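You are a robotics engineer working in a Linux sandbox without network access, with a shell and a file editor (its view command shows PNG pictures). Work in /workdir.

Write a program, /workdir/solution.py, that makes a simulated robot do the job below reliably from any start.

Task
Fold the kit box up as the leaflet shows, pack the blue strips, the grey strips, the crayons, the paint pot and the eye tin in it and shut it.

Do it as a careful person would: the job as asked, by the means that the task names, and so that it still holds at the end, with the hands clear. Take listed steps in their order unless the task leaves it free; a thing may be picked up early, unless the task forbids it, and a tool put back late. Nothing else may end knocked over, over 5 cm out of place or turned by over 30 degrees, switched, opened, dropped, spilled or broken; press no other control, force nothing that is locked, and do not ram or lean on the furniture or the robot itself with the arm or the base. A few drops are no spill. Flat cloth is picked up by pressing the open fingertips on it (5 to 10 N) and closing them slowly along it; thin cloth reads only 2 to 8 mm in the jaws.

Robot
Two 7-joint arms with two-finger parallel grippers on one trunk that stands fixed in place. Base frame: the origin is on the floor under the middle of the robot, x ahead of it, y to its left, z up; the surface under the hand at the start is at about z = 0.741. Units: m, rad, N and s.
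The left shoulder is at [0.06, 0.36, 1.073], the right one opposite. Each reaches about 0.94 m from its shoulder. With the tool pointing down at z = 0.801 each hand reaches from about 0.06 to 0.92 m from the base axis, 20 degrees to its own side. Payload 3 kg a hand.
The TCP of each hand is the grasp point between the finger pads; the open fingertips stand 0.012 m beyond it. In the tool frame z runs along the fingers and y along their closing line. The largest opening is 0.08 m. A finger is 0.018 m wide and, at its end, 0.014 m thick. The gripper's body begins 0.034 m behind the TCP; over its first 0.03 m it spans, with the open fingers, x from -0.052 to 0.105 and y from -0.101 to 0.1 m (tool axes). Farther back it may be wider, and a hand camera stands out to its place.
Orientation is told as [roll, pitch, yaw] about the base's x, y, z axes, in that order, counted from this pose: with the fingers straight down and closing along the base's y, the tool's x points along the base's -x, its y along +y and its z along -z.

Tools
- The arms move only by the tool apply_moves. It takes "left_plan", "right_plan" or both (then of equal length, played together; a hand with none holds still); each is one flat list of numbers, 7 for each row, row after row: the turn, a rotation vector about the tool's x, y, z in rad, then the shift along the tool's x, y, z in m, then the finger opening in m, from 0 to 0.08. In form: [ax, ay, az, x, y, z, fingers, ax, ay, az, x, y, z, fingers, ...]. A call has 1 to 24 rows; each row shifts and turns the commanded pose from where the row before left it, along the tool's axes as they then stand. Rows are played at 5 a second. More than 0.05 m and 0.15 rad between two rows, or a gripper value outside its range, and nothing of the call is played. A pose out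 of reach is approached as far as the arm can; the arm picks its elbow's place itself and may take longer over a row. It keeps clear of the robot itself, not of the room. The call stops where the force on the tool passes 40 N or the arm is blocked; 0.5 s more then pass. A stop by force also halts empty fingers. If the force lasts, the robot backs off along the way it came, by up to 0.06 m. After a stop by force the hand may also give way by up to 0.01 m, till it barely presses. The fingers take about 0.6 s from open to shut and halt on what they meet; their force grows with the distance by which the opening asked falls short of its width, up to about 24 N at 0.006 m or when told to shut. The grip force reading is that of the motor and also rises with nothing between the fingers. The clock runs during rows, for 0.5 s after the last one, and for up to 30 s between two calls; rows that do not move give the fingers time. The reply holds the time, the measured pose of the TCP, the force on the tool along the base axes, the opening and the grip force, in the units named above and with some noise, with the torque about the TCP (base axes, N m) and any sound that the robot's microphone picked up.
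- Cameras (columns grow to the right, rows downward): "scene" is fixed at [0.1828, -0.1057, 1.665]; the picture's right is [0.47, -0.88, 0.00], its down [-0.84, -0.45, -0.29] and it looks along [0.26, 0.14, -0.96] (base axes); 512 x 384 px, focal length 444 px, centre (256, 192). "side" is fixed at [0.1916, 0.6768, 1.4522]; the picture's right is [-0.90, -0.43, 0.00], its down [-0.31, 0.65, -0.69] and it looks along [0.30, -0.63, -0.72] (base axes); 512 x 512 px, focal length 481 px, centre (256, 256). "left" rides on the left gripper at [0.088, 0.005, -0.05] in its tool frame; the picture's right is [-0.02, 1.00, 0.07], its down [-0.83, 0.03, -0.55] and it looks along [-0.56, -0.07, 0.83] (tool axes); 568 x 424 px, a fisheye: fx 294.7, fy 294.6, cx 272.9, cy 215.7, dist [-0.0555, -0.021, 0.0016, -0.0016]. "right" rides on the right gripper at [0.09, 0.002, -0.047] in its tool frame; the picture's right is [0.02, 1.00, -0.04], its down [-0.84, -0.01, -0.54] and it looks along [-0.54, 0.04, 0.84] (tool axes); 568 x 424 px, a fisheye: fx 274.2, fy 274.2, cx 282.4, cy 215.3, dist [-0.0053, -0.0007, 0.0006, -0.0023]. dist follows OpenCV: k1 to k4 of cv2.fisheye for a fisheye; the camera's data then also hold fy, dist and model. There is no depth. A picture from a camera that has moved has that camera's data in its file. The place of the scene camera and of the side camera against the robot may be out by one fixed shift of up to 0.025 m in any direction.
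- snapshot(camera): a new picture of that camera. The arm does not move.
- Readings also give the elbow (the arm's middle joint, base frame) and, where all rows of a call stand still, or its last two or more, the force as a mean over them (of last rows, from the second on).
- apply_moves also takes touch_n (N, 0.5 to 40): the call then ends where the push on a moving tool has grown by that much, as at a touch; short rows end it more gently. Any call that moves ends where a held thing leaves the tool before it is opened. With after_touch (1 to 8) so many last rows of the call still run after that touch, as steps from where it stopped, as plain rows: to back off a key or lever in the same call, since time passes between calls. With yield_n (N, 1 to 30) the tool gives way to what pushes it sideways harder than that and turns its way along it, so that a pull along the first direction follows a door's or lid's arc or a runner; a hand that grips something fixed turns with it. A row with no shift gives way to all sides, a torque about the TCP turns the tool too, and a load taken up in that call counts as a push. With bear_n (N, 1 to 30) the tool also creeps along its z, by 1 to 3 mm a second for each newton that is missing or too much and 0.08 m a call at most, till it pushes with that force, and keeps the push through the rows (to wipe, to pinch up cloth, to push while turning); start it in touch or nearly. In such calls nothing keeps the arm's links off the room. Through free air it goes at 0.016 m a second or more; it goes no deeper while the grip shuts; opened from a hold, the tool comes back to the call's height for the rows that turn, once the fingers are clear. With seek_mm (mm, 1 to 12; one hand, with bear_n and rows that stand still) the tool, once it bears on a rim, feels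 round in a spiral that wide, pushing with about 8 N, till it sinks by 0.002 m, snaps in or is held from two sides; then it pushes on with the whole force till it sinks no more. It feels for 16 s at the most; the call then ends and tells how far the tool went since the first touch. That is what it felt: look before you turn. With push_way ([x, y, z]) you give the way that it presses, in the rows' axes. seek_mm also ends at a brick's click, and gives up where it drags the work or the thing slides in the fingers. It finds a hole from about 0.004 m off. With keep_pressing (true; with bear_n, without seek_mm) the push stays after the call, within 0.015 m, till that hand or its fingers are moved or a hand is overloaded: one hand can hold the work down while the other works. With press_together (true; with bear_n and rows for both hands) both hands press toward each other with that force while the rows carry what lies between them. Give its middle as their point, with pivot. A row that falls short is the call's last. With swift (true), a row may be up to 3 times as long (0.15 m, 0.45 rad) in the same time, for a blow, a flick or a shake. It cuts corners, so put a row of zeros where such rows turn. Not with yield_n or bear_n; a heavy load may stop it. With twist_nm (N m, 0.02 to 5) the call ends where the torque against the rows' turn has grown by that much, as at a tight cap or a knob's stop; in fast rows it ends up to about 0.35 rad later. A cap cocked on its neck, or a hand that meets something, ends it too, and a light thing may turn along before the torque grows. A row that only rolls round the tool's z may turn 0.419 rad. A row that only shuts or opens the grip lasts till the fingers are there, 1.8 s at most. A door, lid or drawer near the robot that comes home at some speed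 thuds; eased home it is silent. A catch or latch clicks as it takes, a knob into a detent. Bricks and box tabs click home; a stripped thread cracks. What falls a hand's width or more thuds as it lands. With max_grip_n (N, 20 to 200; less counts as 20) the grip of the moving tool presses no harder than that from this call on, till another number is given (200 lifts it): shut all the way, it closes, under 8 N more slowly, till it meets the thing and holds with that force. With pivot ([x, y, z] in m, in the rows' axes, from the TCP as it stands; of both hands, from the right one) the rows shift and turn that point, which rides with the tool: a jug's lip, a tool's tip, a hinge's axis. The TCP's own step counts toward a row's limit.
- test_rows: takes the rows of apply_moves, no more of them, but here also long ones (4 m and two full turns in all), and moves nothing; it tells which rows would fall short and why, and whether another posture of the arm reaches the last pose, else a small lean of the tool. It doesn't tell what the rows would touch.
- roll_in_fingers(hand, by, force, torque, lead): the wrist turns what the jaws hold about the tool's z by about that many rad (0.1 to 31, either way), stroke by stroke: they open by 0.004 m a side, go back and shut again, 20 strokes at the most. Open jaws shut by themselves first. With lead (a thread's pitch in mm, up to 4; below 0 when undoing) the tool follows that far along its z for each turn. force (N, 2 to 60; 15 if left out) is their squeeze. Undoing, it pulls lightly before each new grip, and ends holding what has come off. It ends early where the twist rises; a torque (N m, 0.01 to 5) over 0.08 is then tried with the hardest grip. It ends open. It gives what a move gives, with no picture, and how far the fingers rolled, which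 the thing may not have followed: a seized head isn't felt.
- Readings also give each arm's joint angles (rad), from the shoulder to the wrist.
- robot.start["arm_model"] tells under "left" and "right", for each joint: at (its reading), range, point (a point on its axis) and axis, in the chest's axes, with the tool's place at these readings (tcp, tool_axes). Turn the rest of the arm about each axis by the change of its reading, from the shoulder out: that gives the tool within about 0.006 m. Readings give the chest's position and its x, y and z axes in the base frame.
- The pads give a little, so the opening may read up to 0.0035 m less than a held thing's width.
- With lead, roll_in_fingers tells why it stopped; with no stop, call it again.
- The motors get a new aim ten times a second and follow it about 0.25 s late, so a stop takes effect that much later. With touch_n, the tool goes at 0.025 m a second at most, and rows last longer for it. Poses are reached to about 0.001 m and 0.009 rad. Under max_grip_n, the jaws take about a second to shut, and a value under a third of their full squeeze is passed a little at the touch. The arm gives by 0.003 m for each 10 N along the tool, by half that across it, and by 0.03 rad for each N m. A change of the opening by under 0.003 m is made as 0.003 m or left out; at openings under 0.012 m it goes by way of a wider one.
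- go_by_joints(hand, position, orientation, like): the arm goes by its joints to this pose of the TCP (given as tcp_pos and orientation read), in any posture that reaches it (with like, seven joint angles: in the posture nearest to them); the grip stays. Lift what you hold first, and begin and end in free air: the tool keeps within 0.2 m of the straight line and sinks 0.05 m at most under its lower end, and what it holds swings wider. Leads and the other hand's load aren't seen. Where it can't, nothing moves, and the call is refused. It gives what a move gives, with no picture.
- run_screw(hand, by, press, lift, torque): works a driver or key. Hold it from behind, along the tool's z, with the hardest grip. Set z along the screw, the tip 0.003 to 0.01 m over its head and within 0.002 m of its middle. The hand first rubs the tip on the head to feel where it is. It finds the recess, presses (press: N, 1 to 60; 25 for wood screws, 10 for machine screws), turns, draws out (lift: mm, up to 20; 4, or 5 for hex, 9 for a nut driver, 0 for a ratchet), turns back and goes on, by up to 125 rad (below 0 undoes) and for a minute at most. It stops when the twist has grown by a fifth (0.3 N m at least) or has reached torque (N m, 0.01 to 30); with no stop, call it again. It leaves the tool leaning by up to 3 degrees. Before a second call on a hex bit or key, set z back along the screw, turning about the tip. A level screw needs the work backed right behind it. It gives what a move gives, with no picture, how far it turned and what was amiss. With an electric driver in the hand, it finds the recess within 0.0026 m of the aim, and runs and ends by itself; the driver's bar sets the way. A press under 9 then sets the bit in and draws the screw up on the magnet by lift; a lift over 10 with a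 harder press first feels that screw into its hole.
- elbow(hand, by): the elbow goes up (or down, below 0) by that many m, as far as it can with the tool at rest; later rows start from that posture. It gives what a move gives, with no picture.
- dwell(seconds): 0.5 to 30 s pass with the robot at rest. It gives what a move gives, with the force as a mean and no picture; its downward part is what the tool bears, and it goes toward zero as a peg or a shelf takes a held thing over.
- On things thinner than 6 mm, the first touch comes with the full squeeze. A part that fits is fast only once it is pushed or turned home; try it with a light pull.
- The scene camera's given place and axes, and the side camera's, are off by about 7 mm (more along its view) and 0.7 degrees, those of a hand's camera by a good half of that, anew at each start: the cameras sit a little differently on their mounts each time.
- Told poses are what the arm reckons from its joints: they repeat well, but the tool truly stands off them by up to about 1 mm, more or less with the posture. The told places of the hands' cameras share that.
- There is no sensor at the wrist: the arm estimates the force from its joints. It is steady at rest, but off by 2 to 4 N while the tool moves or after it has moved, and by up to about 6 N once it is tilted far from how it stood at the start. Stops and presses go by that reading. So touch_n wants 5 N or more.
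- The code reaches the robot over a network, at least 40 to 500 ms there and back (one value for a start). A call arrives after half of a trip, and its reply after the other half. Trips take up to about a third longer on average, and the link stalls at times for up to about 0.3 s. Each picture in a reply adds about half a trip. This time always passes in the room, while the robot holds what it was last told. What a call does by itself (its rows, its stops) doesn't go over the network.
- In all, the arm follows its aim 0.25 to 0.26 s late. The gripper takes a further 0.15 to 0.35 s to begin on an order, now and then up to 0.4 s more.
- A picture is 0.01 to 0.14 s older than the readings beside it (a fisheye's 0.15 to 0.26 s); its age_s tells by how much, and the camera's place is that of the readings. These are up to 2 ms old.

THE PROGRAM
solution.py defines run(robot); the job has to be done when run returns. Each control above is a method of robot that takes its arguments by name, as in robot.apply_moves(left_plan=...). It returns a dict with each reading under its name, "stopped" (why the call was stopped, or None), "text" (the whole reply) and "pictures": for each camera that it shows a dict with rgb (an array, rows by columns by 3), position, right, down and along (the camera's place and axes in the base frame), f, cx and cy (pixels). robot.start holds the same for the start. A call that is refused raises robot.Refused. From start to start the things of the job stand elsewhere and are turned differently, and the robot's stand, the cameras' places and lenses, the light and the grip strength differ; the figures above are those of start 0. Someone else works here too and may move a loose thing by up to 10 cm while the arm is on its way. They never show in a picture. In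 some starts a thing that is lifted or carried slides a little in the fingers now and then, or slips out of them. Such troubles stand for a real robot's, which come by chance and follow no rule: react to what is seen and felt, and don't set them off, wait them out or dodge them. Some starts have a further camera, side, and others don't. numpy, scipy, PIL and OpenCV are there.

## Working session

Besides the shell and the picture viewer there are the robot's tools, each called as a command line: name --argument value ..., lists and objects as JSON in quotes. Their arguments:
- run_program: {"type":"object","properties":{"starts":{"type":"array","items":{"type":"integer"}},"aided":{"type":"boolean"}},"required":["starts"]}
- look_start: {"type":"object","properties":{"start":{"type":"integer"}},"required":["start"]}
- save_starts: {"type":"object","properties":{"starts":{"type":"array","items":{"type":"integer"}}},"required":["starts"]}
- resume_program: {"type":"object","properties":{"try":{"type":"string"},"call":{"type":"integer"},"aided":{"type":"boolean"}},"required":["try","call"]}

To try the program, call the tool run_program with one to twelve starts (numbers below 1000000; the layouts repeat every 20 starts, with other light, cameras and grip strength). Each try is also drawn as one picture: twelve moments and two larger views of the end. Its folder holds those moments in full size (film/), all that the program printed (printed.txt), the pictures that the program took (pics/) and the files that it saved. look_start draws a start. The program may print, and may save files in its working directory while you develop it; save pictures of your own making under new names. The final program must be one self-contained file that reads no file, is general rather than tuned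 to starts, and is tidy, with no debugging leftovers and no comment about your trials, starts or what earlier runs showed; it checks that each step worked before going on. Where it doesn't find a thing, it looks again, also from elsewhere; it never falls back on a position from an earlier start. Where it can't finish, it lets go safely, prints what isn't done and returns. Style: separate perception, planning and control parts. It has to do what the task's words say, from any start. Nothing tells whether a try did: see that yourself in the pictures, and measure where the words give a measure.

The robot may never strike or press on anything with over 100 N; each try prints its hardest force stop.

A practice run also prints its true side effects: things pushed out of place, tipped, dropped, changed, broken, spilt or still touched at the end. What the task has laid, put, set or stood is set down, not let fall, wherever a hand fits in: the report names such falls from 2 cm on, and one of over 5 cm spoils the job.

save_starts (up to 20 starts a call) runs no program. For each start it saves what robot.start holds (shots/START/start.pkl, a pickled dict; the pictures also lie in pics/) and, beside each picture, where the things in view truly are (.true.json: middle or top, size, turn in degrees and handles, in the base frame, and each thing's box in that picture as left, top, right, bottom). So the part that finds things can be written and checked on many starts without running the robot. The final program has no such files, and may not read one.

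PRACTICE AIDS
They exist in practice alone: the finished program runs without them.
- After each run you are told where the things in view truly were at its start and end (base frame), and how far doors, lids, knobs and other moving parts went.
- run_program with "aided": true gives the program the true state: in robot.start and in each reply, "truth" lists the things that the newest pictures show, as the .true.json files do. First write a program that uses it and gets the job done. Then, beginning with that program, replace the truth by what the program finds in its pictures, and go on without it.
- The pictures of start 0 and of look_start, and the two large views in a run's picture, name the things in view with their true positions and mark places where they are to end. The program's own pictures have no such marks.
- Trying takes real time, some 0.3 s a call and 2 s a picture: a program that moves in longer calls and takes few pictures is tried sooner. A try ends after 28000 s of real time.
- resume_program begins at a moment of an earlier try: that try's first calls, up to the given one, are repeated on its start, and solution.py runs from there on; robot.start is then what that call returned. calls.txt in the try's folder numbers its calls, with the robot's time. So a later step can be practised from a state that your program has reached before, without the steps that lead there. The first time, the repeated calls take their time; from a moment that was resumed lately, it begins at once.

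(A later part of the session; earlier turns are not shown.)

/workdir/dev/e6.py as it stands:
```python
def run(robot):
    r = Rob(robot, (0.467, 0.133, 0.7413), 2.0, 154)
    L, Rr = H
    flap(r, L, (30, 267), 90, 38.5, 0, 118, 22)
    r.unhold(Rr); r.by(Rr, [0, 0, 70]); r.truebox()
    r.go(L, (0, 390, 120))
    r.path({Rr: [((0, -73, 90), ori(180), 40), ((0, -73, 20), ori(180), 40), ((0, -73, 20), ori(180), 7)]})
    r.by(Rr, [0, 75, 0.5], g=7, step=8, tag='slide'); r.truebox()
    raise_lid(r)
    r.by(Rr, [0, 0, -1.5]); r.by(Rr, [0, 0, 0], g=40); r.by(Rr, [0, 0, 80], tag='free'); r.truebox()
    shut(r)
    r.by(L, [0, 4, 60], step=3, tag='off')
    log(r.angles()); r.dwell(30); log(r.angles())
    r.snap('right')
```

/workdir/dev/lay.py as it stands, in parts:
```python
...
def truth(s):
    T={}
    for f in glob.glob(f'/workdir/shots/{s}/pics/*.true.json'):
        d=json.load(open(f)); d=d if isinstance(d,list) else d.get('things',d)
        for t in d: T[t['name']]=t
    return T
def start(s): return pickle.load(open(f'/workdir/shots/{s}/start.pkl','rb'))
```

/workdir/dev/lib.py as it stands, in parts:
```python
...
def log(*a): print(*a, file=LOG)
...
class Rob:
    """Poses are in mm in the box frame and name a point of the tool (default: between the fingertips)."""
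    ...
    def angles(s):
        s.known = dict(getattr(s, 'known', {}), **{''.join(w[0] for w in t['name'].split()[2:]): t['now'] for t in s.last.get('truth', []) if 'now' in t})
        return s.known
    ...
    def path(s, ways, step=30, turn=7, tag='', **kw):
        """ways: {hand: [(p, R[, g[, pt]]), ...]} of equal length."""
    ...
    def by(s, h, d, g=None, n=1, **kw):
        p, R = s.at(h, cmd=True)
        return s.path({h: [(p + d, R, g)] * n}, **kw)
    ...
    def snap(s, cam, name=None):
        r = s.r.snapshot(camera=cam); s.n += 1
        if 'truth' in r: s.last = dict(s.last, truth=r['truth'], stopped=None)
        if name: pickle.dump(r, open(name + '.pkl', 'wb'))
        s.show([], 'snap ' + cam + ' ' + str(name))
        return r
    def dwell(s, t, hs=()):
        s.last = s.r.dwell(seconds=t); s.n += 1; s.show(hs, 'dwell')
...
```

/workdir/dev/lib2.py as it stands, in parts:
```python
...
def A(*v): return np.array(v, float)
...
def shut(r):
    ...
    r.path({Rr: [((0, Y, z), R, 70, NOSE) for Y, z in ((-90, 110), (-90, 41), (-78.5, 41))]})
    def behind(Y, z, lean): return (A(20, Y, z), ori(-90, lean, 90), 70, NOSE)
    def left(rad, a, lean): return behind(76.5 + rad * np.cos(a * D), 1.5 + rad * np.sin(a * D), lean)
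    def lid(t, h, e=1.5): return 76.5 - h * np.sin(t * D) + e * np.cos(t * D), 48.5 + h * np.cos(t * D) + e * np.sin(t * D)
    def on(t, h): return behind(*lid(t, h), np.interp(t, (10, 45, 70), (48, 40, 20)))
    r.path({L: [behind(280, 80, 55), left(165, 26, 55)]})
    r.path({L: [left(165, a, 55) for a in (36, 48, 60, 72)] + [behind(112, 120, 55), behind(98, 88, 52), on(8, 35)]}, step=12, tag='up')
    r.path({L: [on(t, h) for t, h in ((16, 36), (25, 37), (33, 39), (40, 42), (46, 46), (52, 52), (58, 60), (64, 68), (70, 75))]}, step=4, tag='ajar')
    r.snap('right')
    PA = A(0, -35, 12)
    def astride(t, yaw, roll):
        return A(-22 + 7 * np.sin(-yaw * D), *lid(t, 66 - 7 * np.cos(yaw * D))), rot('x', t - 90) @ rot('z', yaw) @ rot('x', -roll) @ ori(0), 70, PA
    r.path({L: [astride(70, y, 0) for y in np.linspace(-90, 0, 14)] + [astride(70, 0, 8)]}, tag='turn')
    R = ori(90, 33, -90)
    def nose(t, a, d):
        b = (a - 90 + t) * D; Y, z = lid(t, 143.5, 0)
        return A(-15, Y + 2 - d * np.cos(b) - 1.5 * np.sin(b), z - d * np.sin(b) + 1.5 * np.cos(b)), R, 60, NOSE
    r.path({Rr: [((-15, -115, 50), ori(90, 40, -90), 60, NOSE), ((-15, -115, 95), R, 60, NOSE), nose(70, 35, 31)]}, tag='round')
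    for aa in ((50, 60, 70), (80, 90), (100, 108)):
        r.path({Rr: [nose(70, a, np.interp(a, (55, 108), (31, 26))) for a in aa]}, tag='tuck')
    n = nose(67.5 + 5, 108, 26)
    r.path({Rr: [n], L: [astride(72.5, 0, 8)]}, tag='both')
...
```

```bash
cd /workdir && ./ll | tail -22; ls runs/043*/ runs/043*/pics runs/043*/film; cat dev/arm.py; cat dev/cam.py; cat dev/lay.py
```

```text
#185  | r [  0.6 -73.   19. ] F[ 0.3 -0.1  2.2] g39.8 | wt=84
#186 free | r [ -0.2 -74.   99.2] F[-1.1  0.8  0.6] g39.8 ERR[-1.  -1.1 -0.9] 0.2 | 
frame [0.462  0.207  0.7413] 2.0
#187  | r [  0.1 -84.8  35.9] F[-3.6 -0.9  0.4] g69.4 |  | box[ 1. -0.  1.] y2 t0
#188  | l [ 19.2 230.1  67.1] F[ 0.2 -0.1  0.1] g69.8 |  | box[0. 1. 1.] y2 t0
#189 up | l [19.5 79.8 77. ] F[0.6 2.7 0.9] g69.8 | l=5 | box[2. 1. 2.] y2 t1
#190 ajar | l [19.2 15.5 73.1] F[ 0.6  1.5 -0.7] g69.8 | l=69 | box[ 1. -0.  1.] y2 t0
#192 turn | l [-17.6  58.9  66.2] F[-0.7  0.7  1.8] g69.4 | l=95 lf=-64 rbe=89 | box[-68.  46.   1.] y28 t0 | STOP row 16 (left hand): the force on the tool passed its limit at 52 N (the readings are from after the stop); the commanded pose is now the measured one
#193 round | r [-14.9 -94.1  87. ] F[-3.7 -2.6  2.7] g59.7 | bw=87 l=93 lf=-33 | box[-67.  45.   1.] y28 t0
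#194 tuck | r [-15.  -83.9  71.7] F[-3.5 -2.1  2. ] g59.7 |  | box[-67.  45.   1.] y29 t0
#195 tuck | r [-14.7 -74.4  67.8] F[-4.2 -1.4  0.9] g59.7 | 
#196 tuck | r [-15.1 -66.3  66.7] F[-3.6 -2.   0.9] g59.7 | 
#197 both | r [-15.1 -66.1  61.7] F[-3.8 -2.1  0.8] g59.7 | l [-15.7  59.7  66.5] F[0.6 2.2 9.4] g69.8 | l=95 lf=-58 rlw=90 | box[-66.  47.   1.] y29 t0 | STOP row 1 (left hand): the force on the tool passed its limit at 50 N (the readings are from after the stop); the commanded pose is now the measured one
#198 in | r [-16.  -66.4  62.3] F[-3.6 -2.9  1.9] g59.7 | l [-15.9  57.3  62. ] F[ 2.1  2.2 12.6] g69.4 | lf=-37 | box[-66.  47.   1.] y28 t0 | STOP row 10 (left hand): the force on the tool passed its limit at 41 N (the readings are from after the stop); the commanded pose is now the measured one
#199 in | r [-14.9 -75.2  61.1] F[-3.1 -1.9  2.5] g59.7 | l [-15.   57.3  60.8] F[2.1 1.7 9.7] g69.8 | lf=-40 | box[-66.  48.   1.] y28 t0 | STOP row 5 (left hand): the force on the tool passed its limit at 42 N (the readings are from after the stop); the commanded pose is now the measured one
#200 in | r [ -15.1 -107.6   70.7] F[-2.8 -0.3  2.7] g59.7 | l [-16.7  54.9  54.3] F[ 7.9  5.9 32.9] g70.2 ERR[5.3 2.9 7.1] 1.4 | lf=-69 | box[-68.  46.   1.] y28 t0
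#201 home | l [-17.1  53.7  49.7] F[ 6.8  3.5 24.4] g70.6 ERR[4.9 1.4 5.5] 1.1 | 
#202 dwell |  | box[-69.  45.   1.] y28 t0
#203 off | l [-22.   57.4 101.4] F[1.1 0.9 0.4] g70.6 ERR[-0.   1.2 -2.9] 1.0 | l=72 lf=-20 | box[-68.  37.   1.] y26 t0
{'bw': 87.4, 'lf': -19.8, 'l': 71.6, 'llw': 90.6, 'lbe': 91.5, 'rbe': 89.4, 'rlw': 88.3, 'ls': 89.2, 'rs': 89.8, 'iw': 95.2, 'fw': 89.4, 'wt': 83.9, 'rfe': 89.6, 'lfe': 89.6}
#204 dwell | 
{'bw': 87.4, 'lf': -19.8, 'l': 71.5, 'llw': 90.6, 'lbe': 91.5, 'rbe': 89.4, 'rlw': 88.3, 'ls': 89.2, 'rs': 89.8, 'iw': 95.2, 'fw': 89.4, 'wt': 83.8, 'rfe': 89.6, 'lfe': 89.6}
runs/043_start0/:
calls.txt
film
film.png
joints.txt
log.txt
pics
printed.txt
solution.py

runs/043_start0/film:
00_308s.png
01_325s.png
02_345s.png
03_363s.png
04_384s.png
05_405s.png
06_453s.png
07_481s.png
08_507s.png
09_539s.png
10_574s.png
11_575s.png

runs/043_start0/pics:
242_right.json
242_right.png
259_right.json
259_right.png
import numpy as np, pickle
from scipy.spatial.transform import Rotation as Rot
M=pickle.load(open('/workdir/shots/0/start.pkl','rb'))['arm_model']; CH=np.array([0,0,1.0731])
D=np.pi/180; R0=np.diag([-1.,1,-1])
def rot(ax,d): return Rot.from_euler(ax,d,degrees=True).as_matrix()
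def ori(yaw,lean=0,toward=0): return rot('z',toward)@rot('y',lean)@rot('z',yaw-toward)@R0
def rod(a,t):
    K=np.array([[0,-a[2],a[1]],[a[2],0,-a[0]],[-a[1],a[0],0]]); return np.eye(3)+np.sin(t)*K+(1-np.cos(t))*K@K
def fk(h,q):
    m=M[h]; R=np.eye(3); t=np.zeros(3); P=[];X=[]
    for i in range(7):
        p=np.array(m['point'][i]); a=np.array(m['axis'][i]); a=a/np.linalg.norm(a)
        P.append(R@p+t+CH); X.append(R@a); Q=rod(a,q[i]-m['at'][i]); t=t+R@(p-Q@p); R=R@Q
    return np.array(P),np.array(X),R@np.array(m['tcp'])+t+CH,R@np.array(m['tool_axes']).T
def swivel(h,q):
    P=fk(h,q)[0]; w=P[4]-P[0]; w/=np.linalg.norm(w); u=np.array([0,0,1.])-w*w[2]; u/=np.linalg.norm(u); e=P[3]-P[0]
    return np.arctan2(e@np.cross(u,w)*(1 if h=='left' else -1),e@u)/D
def ik(h,p,R,q,sw=None):
    q=np.array(q,float)
    for _ in range(200):
        P,X,t,Q=fk(h,q); e=np.r_[p-t,Rot.from_matrix(R@Q.T).as_rotvec()*.3]; J=np.c_[np.cross(X,t-P),X*.3].T
        if sw is not None:
            s=swivel(h,q); J=np.r_[J,[[(swivel(h,q+np.eye(7)[i]*1e-4)-s)*D*1e4*.1 if i<4 else 0 for i in range(7)]]]; e=np.r_[e,(sw-s)*D*.1]
        if np.linalg.norm(e)<1e-4: return q
        d=J.T@np.linalg.solve(J@J.T+1e-5*np.eye(len(e)),e); q+=d*min(1,.25/np.abs(d).max())
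    return q*np.nan
def limit(h,q):
    r=np.array(M[h]['range']); m=np.minimum(q-r[:,0],r[:,1]-q); return m.min(),int(m.argmin())+1
def spheres(h,q):
    P,X,t,R=fk(h,q); s=X[5]*(-1 if h=='left' else 1); d=X[4]*(-1 if h=='left' else 1); z=R[:,2]; W=P[4]
    caps=[(P[0],P[2],.06),(P[3]-.06*X[3],P[3]+.06*X[3],.06),(W-.33*d,W-.21*d,.058),(W-.2*d+.06*s,W+.085*s,.035),(W,W+.075*s,.052),(W,t-.207*z,.05),(t-.135*z,t-.25*z,.047)]
    return np.array([[*(a+(b-a)*k),r,i] for i,(a,b,r) in enumerate(caps) for k in np.linspace(0,1,8)])
def gap(ql,qr):
    a,b=spheres('left',ql),spheres('right',qr); d=np.linalg.norm(a[:,None,:3]-b[None,:,:3],axis=2)-a[:,None,3]-b[None,:,3]
    i,j=np.unravel_index(d.argmin(),d.shape); return d.min()*1000,int(a[i,4]),int(b[j,4])
def boxes(g):
    B=[(-21,21,-101,101,-55,-34),(-31,31,-101,101,-100,-55),(-52,-30,-15,15,-85,-45),(80,112,-16,18,-85,-49),(30,85,-5,7,-100,-65),(-44,44,-44,44,-150,-100)]
    for s in (1,-1):
        for w,z0,z1 in ((14,-6,12),(20,-15,-6),(26,-34,-15)): B.append((-9.5,9.5,*sorted((s*g/2,s*(g/2+w))),z0,z1))
    return np.array(B,float).reshape(-1,3,2)
def hand_sdf(P,p,R,g):
    L=(P-p)@R*1000; B=boxes(g); q=np.abs(L[:,None]-B.mean(2))-(B[:,:,1]-B[:,:,0])/2
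    return np.linalg.norm(np.maximum(q,0),axis=2)+np.minimum(q.max(2),0)
def hand_pts(p,R,g):
    o=[]
    for b in boxes(g):
        G=np.stack(np.meshgrid(*[np.linspace(lo,hi,int((hi-lo)/8)+2) for lo,hi in b]),-1).reshape(-1,3)
        o.append(G[((G==b[:,0])|(G==b[:,1])).sum(1)>=2])
    return p+np.concatenate(o)@R.T/1000
def hands(a,b): return min(hand_sdf(hand_pts(*a),*b).min(),hand_sdf(hand_pts(*b),*a).min())
Q0={'left':[-.3,.5,.9,2.3,-.6,.8,0],'right':[.2,.8,.9,1.9,-.7,.9,0]}
def check(tag,l,r,o=(0.48,0.2,0.7413),yaw=0,sws=((0,0),(25,25),(45,45),(60,60))):
    B=rot('z',yaw); W={}
    for h,(p,R,g) in (('left',l),('right',r)): W[h]=(np.array(o)+B@np.array(p)/1000-B@R[:,2]*.012,B@R,g)
    out=[f'{tag}: hands {hands(W["left"],W["right"]):.0f}']
    for sw in sws:
        q={h:ik(h,*W[h][:2],Q0[h],s) for h,s in zip(W,sw)}
        if np.isnan(q['left']).any() or np.isnan(q['right']).any(): out.append(f'{sw} unreach'); continue
        out.append(f"{sw} gap %.0f(%d%d)"%gap(q['left'],q['right'])+''.join(' %s%.2f@%d'%(h[0],*limit(h,q[h])) for h in q if limit(h,q[h])[0]<.25))
    print(' | '.join(out))
def selfgap(h,q):
    a=spheres(h,q); a=a[a[:,4]>=3]; P,X,_,_=fk(h,q)
    b=np.array([P[0]+X[1]*k for k in np.linspace(-.065,.065,5)]+[P[0]-[0,0,k] for k in np.linspace(0,.3,7)]+[P[0]+(P[2]-P[0])*k for k in (.2,.4)])
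    return (np.linalg.norm(a[:,None,:3]-b,axis=2)-a[:,None,3]-.06).min()*1000
import numpy as np, cv2, json, pickle
from PIL import Image
def load(path):
    if path.endswith('.pkl'):
        r=pickle.load(open(path,'rb')); return list(r['pictures'].values())[0]
    c=json.load(open(path.replace('.png','.json'))); c={k:(np.array(v) if isinstance(v,list) else v) for k,v in c.items()}
    c['rgb']=np.array(Image.open(path).convert('RGB')); return c
def project(c,P):
    P=np.asarray(P,float); d=P-c['position']
    x,y,z=d@c['right'],d@c['down'],d@c['along']
    if c.get('model')=='fisheye':
        r=np.hypot(x,y)+1e-12; th=np.arctan2(r,z); k=c['dist']; t2=th*th
        td=th*(1+t2*(k[0]+t2*(k[1]+t2*(k[2]+t2*k[3])))); td=np.where(th>1.35,10,td)
        return np.stack([c['cx']+c['f']*td*x/r,c['cy']+c['fy']*td*y/r],-1)
    return np.stack([c['cx']+c['f']*x/z,c['cy']+c['f']*y/z],-1)
def ray(c,uv):
    uv=np.asarray(uv,float); x=(uv[...,0]-c['cx'])/c['f']; y=(uv[...,1]-c['cy'])/c.get('fy',c['f'])
    if c.get('model')=='fisheye':
        td=np.hypot(x,y)+1e-12; th=td.copy(); k=c['dist']
        for _ in range(20):
            t2=th*th; th=td/(1+t2*(k[0]+t2*(k[1]+t2*(k[2]+t2*k[3]))))
        x,y,z=np.sin(th)*x/td,np.sin(th)*y/td,np.cos(th)
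    else: z=np.ones_like(x)
    d=x[...,None]*c['right']+y[...,None]*c['down']+z[...,None]*c['along']
    return d/np.linalg.norm(d,axis=-1,keepdims=True)
def rect(c,o,eu,ev,w,h,res):
    u=(np.arange(int(w/res))+.5)*res-w/2; v=(np.arange(int(h/res))+.5)*res-h/2
    P=np.array(o)+u[None,:,None]*np.array(eu)+v[:,None,None]*np.array(ev)
    m=project(c,P).astype(np.float32)-0.5
    return cv2.remap(c['rgb'],m[...,0],m[...,1],cv2.INTER_CUBIC)
def save(p,im): Image.fromarray(im).save(p)
import json,glob,pickle,numpy as np
def truth(s):
    T={}
    for f in glob.glob(f'/workdir/shots/{s}/pics/*.true.json'):
        d=json.load(open(f)); d=d if isinstance(d,list) else d.get('things',d)
        for t in d: T[t['name']]=t
    return T
def start(s): return pickle.load(open(f'/workdir/shots/{s}/start.pkl','rb'))
```

View /workdir/start0/pics/000_side.png

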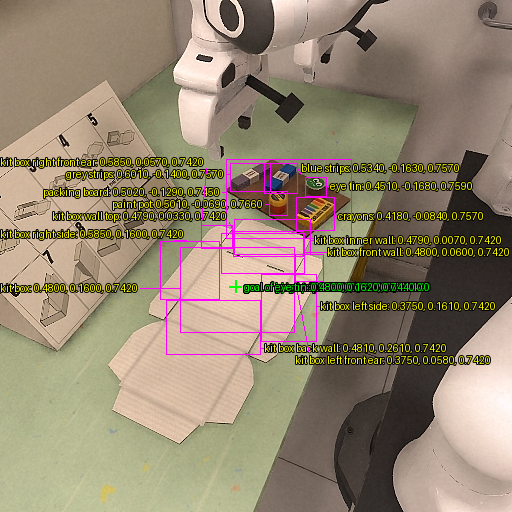

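```bash
cd /workdir && python3 - <<'E'
s=open('dev/lib2.py').read()
s=s.replace("""    r.snap('right')
    PA = A(0, -35, 12)""","""    r.snap('right')
    shut2(r)
def lid(t, h, e=1.5): return 76.5 - h * np.sin(t * D) + e * np.cos(t * D), 48.5 + h * np.cos(t * D) + e * np.sin(t * D)
def shut2(r):
    L, Rr = H
    PA = A(0, -35, 12)""")
s=s.replace("""    r.path({L: [astride(70, y, 0) for y in np.linspace(-90, 0, 14)] + [astride(70, 0, 8)]}, tag='turn')""","""    r.path({L: [astride(70, y, -7) for y in np.linspace(-90, 0, 14)]}, tag='turn')
    r.path({L: [astride(70, 0, 8)]}, tag='turn')""")
open('dev/lib2.py','w').write(s)
open('dev/e6.py','w').write('''def run(robot):
    r = Rob(robot, (0.462, 0.207, 0.7413), 2.0, 191)
    L, Rr = H
    shut2(r)
    r.by(L, [0, 4, 60], step=3, tag='off')
    log(r.angles()); r.dwell(30); log(r.angles())
    r.snap('right'); r.snap('side'); log(r.angles())
''')
E
./mk e6
```

```text
(no output)
```

resume_program --try "043_start0" --call 191 --aided true

```text
start 0: the program ran to its end; ended at 573 s after 16 calls; force stops 0; side effects: none; picture: runs/044_start0/film.png
truly, at the start (base frame, m): kit box middle [0.48, 0.16, 0.742], turned 0.0 degrees; blue strips middle [0.534, -0.163, 0.757], turned 83.0 degrees; kit box inside top [0.48, 0.162, 0.744], turned 0.0 degrees; grey strips middle [0.601, -0.14, 0.757], turned 68.0 degrees; crayons middle [0.418, -0.084, 0.757], turned 76.0 degrees; paint pot middle [0.501, -0.069, 0.766], turned 143.0 degrees; eye tin middle [0.451, -0.168, 0.759], turned 137.0 degrees; packing board middle [0.502, -0.129, 0.745], turned -106.0 degrees; kit box front wall middle [0.48, 0.06, 0.742], turned to -0.0 degrees (shut 90.0, open 0.0); kit box wall top middle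 [0.479, 0.033, 0.742], turned to -0.0 degrees (shut 90.0, open 0.0); kit box right side middle [0.585, 0.16, 0.742], turned to 0.0 degrees (shut 90.0, open 0.0); kit box right front ear middle [0.585, 0.057, 0.742], turned to -0.0 degrees (shut 90.0, open 0.0); kit box inner wall middle [0.479, 0.007, 0.742], turned to 0.0 degrees (shut 90.0, open 0.0); kit box left side middle [0.375, 0.161, 0.742], turned to 0.0 degrees (shut 90.0, open 0.0); kit box back wall middle [0.481, 0.261, 0.742], turned to -0.0 degrees (shut 90.0, open 0.0); kit box left front ear middle [0.375, 0.058, 0.742], turned to -0.0 degrees (shut 90.0, open 0.0)
truly, at the end (base frame, m): kit box middle [0.463, 0.211, 0.742], turned 2.0 degrees; blue strips middle [0.534, -0.163, 0.757], turned 83.0 degrees; kit box inside top [0.463, 0.212, 0.744], turned 2.0 degrees; grey strips middle [0.601, -0.14, 0.757], turned 68.0 degrees; kit box wall top middle [0.465, 0.137, 0.79], turned to 83.8 degrees (shut 90.0, open 0.0); kit box front wall middle [0.465, 0.134, 0.766], turned to 89.4 degrees (shut 90.0, open 0.0); kit box lid flap middle [0.465, 0.145, 0.765], turned to 85.3 degrees (shut 90.0, open 0.0); kit box lid middle [0.462, 0.217, 0.787], turned to 94.4 degrees (shut 90.0, open 0.0); kit box back wall middle [0.46, 0.288, 0.766], turned to 87.7 degrees (shut 90.0, open 0.0); kit box left back ear middle [0.405, 0.282, 0.766], turned to 89.8 degrees (shut 90.0, open 0.0); kit box left lid wing middle [0.386, 0.212, 0.769], turned to 90.1 degrees (shut 90.0, open 0.0); kit box left side middle [0.381, 0.208, 0.766], turned to 89.6 degrees (shut 90.0, open 0.0); kit box right back ear middle [0.515, 0.286, 0.766], turned to 89.8 degrees (shut 90.0, open 0.0); kit box right lid wing middle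 [0.539, 0.218, 0.769], turned to 90.8 degrees (shut 90.0, open 0.0); kit box right side middle [0.544, 0.213, 0.766], turned to 89.6 degrees (shut 90.0, open 0.0); packing board middle [0.502, -0.129, 0.745], turned -106.0 degrees
truly, parts that move: kit box front wall turns from 90 (shut) to 0 (open) degrees: -0 at the start, -0 to 89.4 on the way, 89.4 at the end; kit box wall top turns from 90 (shut) to 0 (open) degrees: -0 at the start, -0 to 83.9 on the way, 83.8 at the end; kit box right side turns from 90 (shut) to 0 (open) degrees: 0 at the start, 0 to 89.6 on the way, 89.6 at the end; kit box right front ear turns from 90 (shut) to 0 (open) degrees: -0 at the start, -0 to -0 on the way, -0 at the end; kit box inner wall turns from 90 (shut) to 0 (open) degrees: 0 at the start, 0 to 0 on the way, 0 at the end; kit box left side turns from 90 (shut) to 0 (open) degrees: 0 at the start, 0 to 89.6 on the way, 89.6 at the end; kit box back wall turns from 90 (shut) to 0 (open) degrees: -0 at the start, -1.4 to 90.7 on the way, 87.7 at the end; kit box left front ear turns from 90 (shut) to 0 (open) degrees: -0 at the start, -0 to -0 on the way, -0 at the end
```

```bash
cd /workdir && ./ll; ./mont
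```

```text
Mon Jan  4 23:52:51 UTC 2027
/workdir/runs/044_start0
#192 turn | l [-22.2  55.4  61. ] F[1.7 1.4 0.8] g69.8 | bw=91 fw=89 l=72 lbe=94 lf=63 llw=90 rbe=95 rlw=91 rs=89 wt=84 | box[ 1. -0.  1.] y2 t0
#193 turn | l [-21.8  52.7  53.9] F[2.1 1.  0. ] g69.8 | l=69 lbe=92
#194 round | r [-14.7 -93.9  86. ] F[-2.9 -5.   1.5] g59.7 |  | box[ 1. -1.  1.] y2 t0
#195 tuck | r [-14.3 -84.1  70.9] F[-3.2 -3.4  2.2] g59.7 | lf=75 | box[ 2. -0.  1.] y2 t0
#196 tuck | r [-14.8 -75.2  66.9] F[-3.3 -4.4  2. ] g59.7 | lf=87 | box[1. 2. 1.] y2 t0
#197 tuck | r [-14.3 -66.5  66.1] F[-3.3 -5.2  1.8] g59.7 | l=72 lf=97 | box[1. 5. 1.] y2 t0
#198 both | r [-14.4 -67.2  60.2] F[-4.2 -3.7  2.4] g59.7 | l [-21.7  52.9  52.6] F[1.2 0.4 1.4] g70.2 | bw=88 l=76 lf=96
#199 in | r [-14.5 -66.8  60.2] F[-4.6 -1.9  2.5] g59.7 | l [-21.4  52.6  50.9] F[ 0.7  0.5 -0.1] g69.8 | l=81 lf=93 | box[2. 5. 1.] y2 t0
#200 in | r [-14.5 -74.6  60.4] F[-3.  -2.1  1.5] g59.7 | l [-21.5  52.6  49.9] F[ 1.8  0.8 -0.6] g69.8 | bw=86 l=84 lbe=89 rbe=89 | box[1. 4. 1.] y2 t0
#201 in | r [ -14.6 -106.4   70.5] F[-3.3 -1.7  1. ] g59.7 | l [-21.7  52.6  48.2] F[1.5 0.2 0.2] g70.2 | l=87 lf=90 | box[2. 4. 1.] y2 t0
#202 home | l [-22.7  51.7  44. ] F[ 1.2 -0.   2.6] g70.2 | bw=88 l=94 lf=86 | box[1. 4. 1.] y2 t0
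#203 dwell | 
#204 off | l [-22.2  56.2 104.5] F[-0.3  1.9 -2. ] g69.8 | 
{'wt': 83.8, 'fw': 89.4, 'lf': 85.3, 'l': 94.4, 'bw': 87.7, 'lbe': 89.8, 'llw': 90.1, 'rbe': 89.8, 'rlw': 90.8, 'rs': 89.6}
#205 dwell | 
{'wt': 83.8, 'fw': 89.4, 'lf': 85.3, 'l': 94.4, 'bw': 87.7, 'lbe': 89.8, 'llw': 90.1, 'rbe': 89.8, 'rlw': 90.8, 'rs': 89.6}
#206 snap right None | ls=90
{'wt': 83.8, 'fw': 89.4, 'lf': 85.3, 'l': 94.4, 'bw': 87.7, 'lbe': 89.8, 'llw': 90.1, 'rbe': 89.8, 'rlw': 90.8, 'rs': 89.6, 'ls': 89.6}
['244_right.png', '261_right.png', '262_side.png']
```

View /tmp/a.png

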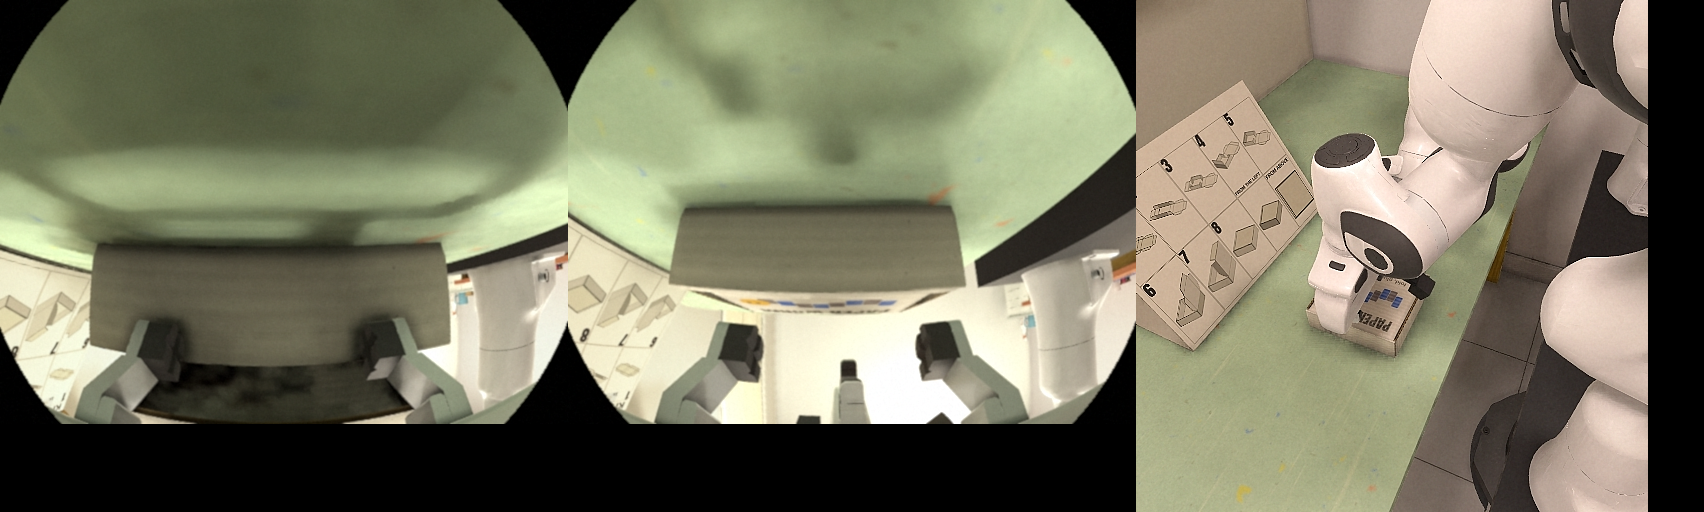

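```bash
cd /workdir; cd dev; python3 - <<'E'
from lay import *
T=truth(0)
for k in ('kit box inside','kit box','blue strips','paint pot','eye tin','crayons','packing board'): print(T[k])
print([k for k in T if not k.startswith('kit box')])
for s in range(20):
    T=truth(s); print(s,[np.round(np.array(T[k]['size'])*1000).astype(int).tolist() if k in T else None for k in ('blue strips','grey strips','crayons','paint pot','eye tin')], 'side' in start(s)['pictures'])
E
```

```text
{'name': 'kit box inside', 'top': [0.48, 0.162, 0.744], 'size': [0.136, 0.116], 'yaw': 0.0}
{'name': 'kit box', 'centre': [0.48, 0.16, 0.742], 'size': [0.163, 0.153, 0.003], 'yaw': 0.0, 'tilt': 0, 'foot_top_z': [0.741, 0.744], 'box': [255, 32, 405, 166]}
{'name': 'blue strips', 'centre': [0.534, -0.163, 0.757], 'size': [0.101, 0.028, 0.018], 'yaw': 83.0, 'tilt': 0, 'foot_top_z': [0.748, 0.766], 'box': [70, 134, 130, 170]}
{'name': 'paint pot', 'centre': [0.501, -0.069, 0.766], 'size': [0.04, 0.04, 0.036], 'yaw': 143.0, 'tilt': 0, 'foot_top_z': [0.748, 0.784], 'box': [120, 108, 161, 147]}
{'name': 'eye tin', 'centre': [0.451, -0.168, 0.759], 'size': [0.045, 0.045, 0.021], 'yaw': 137.0, 'tilt': 0, 'foot_top_z': [0.748, 0.769], 'box': [68, 82, 104, 122]}
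{'name': 'crayons', 'centre': [0.418, -0.084, 0.757], 'size': [0.08, 0.043, 0.018], 'yaw': 76.0, 'tilt': 0, 'foot_top_z': [0.748, 0.766], 'box': [92, 39, 164, 98]}
{'name': 'packing board', 'centre': [0.502, -0.129, 0.745], 'size': [0.162, 0.234, 0.008], 'yaw': -106.0, 'tilt': 0, 'foot_top_z': [0.741, 0.748], 'box': [55, 23, 184, 209]}
['blue strips', 'grey strips', 'crayons', 'paint pot', 'eye tin', 'packing board']
0 [[101, 28, 18], [101, 28, 18], [80, 43, 18], [40, 40, 36], [45, 45, 21]] True
1 [[115, 32, 20], [115, 32, 20], [88, 47, 19], [35, 35, 32], [47, 47, 23]] True
2 [[101, 28, 19], [101, 28, 19], [88, 47, 18], [37, 37, 35], [45, 45, 23]] True
3 [[109, 30, 19], [109, 30, 19], [79, 43, 18], [37, 37, 35], [46, 46, 23]] True
4 [[111, 31, 20], [111, 31, 20], [89, 48, 17], [34, 34, 35], [48, 48, 21]] True
5 [[111, 31, 17], [111, 31, 17], [80, 43, 19], [36, 36, 34], [45, 45, 22]] True
6 [[99, 27, 18], [99, 27, 18], [81, 44, 17], [35, 35, 32], [42, 42, 22]] True
7 [[114, 31, 19], [114, 31, 19], [82, 44, 19], [37, 37, 34], [44, 44, 23]] True
8 [[115, 32, 17], [115, 32, 17], [87, 47, 17], [38, 38, 35], [43, 43, 23]] True
9 [[102, 28, 19], [102, 28, 19], [80, 43, 18], [39, 39, 34], [46, 46, 23]] True
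10 [[111, 31, 18], [111, 31, 18], [85, 46, 18], [36, 36, 37], [43, 43, 22]] True
11 [[101, 28, 17], [101, 28, 17], [82, 44, 17], [36, 36, 37], [47, 47, 23]] True
12 [[114, 31, 18], [114, 31, 18], [80, 43, 19], [37, 37, 33], [46, 46, 22]] True
13 [[109, 30, 19], [109, 30, 19], [92, 50, 17], [38, 38, 32], [47, 47, 21]] True
14 [[113, 31, 19], [113, 31, 19], [85, 46, 17], [35, 35, 36], [42, 42, 22]] True
15 [[109, 30, 18], [109, 30, 18], [91, 49, 18], [37, 37, 33], [42, 42, 21]] True
16 [[113, 31, 17], [113, 31, 17], [87, 47, 19], [36, 36, 34], [42, 42, 20]] True
17 [[111, 31, 18], [111, 31, 18], [79, 43, 17], [35, 35, 32], [42, 42, 23]] True
18 [[114, 31, 19], [114, 31, 19], [79, 43, 19], [36, 36, 33], [47, 47, 21]] True
19 [[105, 29, 19], [105, 29, 19], [87, 47, 18], [36, 36, 37], [47, 47, 21]] True
```

```bash
cd /workdir/dev; python3 - <<'E'
from lay import *
for s in range(20):
    T=truth(s); b=T['packing board']; a=np.radians(b['yaw']); R=np.array([[np.cos(a),-np.sin(a)],[np.sin(a),np.cos(a)]])
    C=np.array(b['centre'][:2])+np.array([[1,1],[1,-1],[-1,-1],[-1,1]])*np.array(b['size'][:2])/2@R.T
    C=C[np.argsort(-C[:,1])[:2]]
    st=start(s)
    print(s,T['kit box']['centre'],T['kit box']['yaw'],T['kit box']['size'][:2],'board',C.round(3).tolist(),[T[k]['yaw'] for k in ('blue strips','grey strips','crayons')],np.round(st['left_tcp_pos'],2),np.round(st['right_tcp_pos'],2),[(k,T[k].get('centre'),T[k].get('yaw')) for k in T if not k.startswith('kit box') and k not in ('blue strips','grey strips','crayons','paint pot','eye tin','packing board')])
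E
cat e5.py; python3 -c "
from PIL import Image
for n in ('left','right','scene','side'): print(Image.open(f'all_{n}.png').size)"
```

```text
0 [0.48, 0.16, 0.742] 0.0 [0.163, 0.153] board [[0.412, -0.019], [0.637, -0.083]] [83.0, 68.0, 76.0] [0.5  0.12 1.04] [ 0.5  -0.25  1.  ] []
1 [0.488, 0.204, 0.744] 28.0 [0.163, 0.153] board [[0.621, 0.02], [0.361, -0.045]] [101.0, -82.0, 118.0] [0.58 0.29 1.03] [ 0.56 -0.23  1.04] [('box leaflet', [0.774, 0.265, 0.875], -78.0)]
2 [0.527, 0.152, 0.751] -10.0 [0.163, 0.153] board [[0.565, -0.076], [0.329, -0.097]] [101.0, 86.0, -89.0] [0.61 0.2  1.07] [ 0.51 -0.27  1.06] [('box leaflet', [0.766, 0.12, 0.882], -99.0)]
3 [0.448, 0.242, 0.751] 37.0 [0.163, 0.153] board [[0.594, 0.049], [0.373, -0.036]] [117.0, 112.0, 119.0] [0.51 0.27 1.06] [ 0.55 -0.16  1.01] [('box leaflet', [0.765, 0.255, 0.882], -92.0)]
4 [0.528, 0.122, 0.742] -19.0 [0.163, 0.153] board [[0.395, -0.1], [0.637, -0.188]] [56.0, -128.0, 67.0] [0.53 0.17 1.08] [ 0.54 -0.31  0.98] []
5 [0.512, 0.174, 0.733] 20.0 [0.163, 0.153] board [[0.606, 0.001], [0.353, -0.076]] [117.0, -69.0, 114.0] [0.54 0.25 0.98] [ 0.59 -0.24  0.97] []
6 [0.492, 0.129, 0.733] -15.0 [0.163, 0.153] board [[0.329, -0.096], [0.565, -0.101]] [90.0, -83.0, 92.0] [0.57 0.12 1.04] [ 0.5  -0.32  0.99] [('box leaflet', [0.766, 0.141, 0.864], -96.0)]
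7 [0.462, 0.212, 0.747] -4.0 [0.163, 0.153] board [[0.634, -0.014], [0.379, -0.019]] [-85.0, 85.0, 88.0] [0.54 0.23 1.04] [ 0.63 -0.17  1.04] [('box leaflet', [0.776, 0.261, 0.879], -88.0)]
def run(robot):
    r = Rob(robot, (0.46, 0.207, 0.7413), 0.9, 48)
    L, Rr = H
    ear(r, L, -1, 1, 80, g=16, lean=14)
    ear(r, L, 1, 1, 80, g=16)
    r.unhold(Rr)
    r.path({L: [((0, 140, 90), ori(0), 80)], Rr: [((0, -110, 90), ori(90), 0)]})
    hold(r, L, (-8, 110), ori(0), n=28)
    r.truebox()
    ear(r, Rr, 1, -1, 78, g=16)
    ear(r, Rr, -1, -1, 78, g=16)
    r.go(Rr, (-45, -190, 85), ori(90), 0)
    r.snap('right')
    front(r, Rr)
    r.snap('side')
    roll(r, Rr)
    r.snap('right')
(2000, 1192)
(2000, 1192)
(2000, 1200)
(2000, 1600)Traceback (most recent call last):
  File "<stdin>", line 3, in <module>
KeyError: 'packing board'
```

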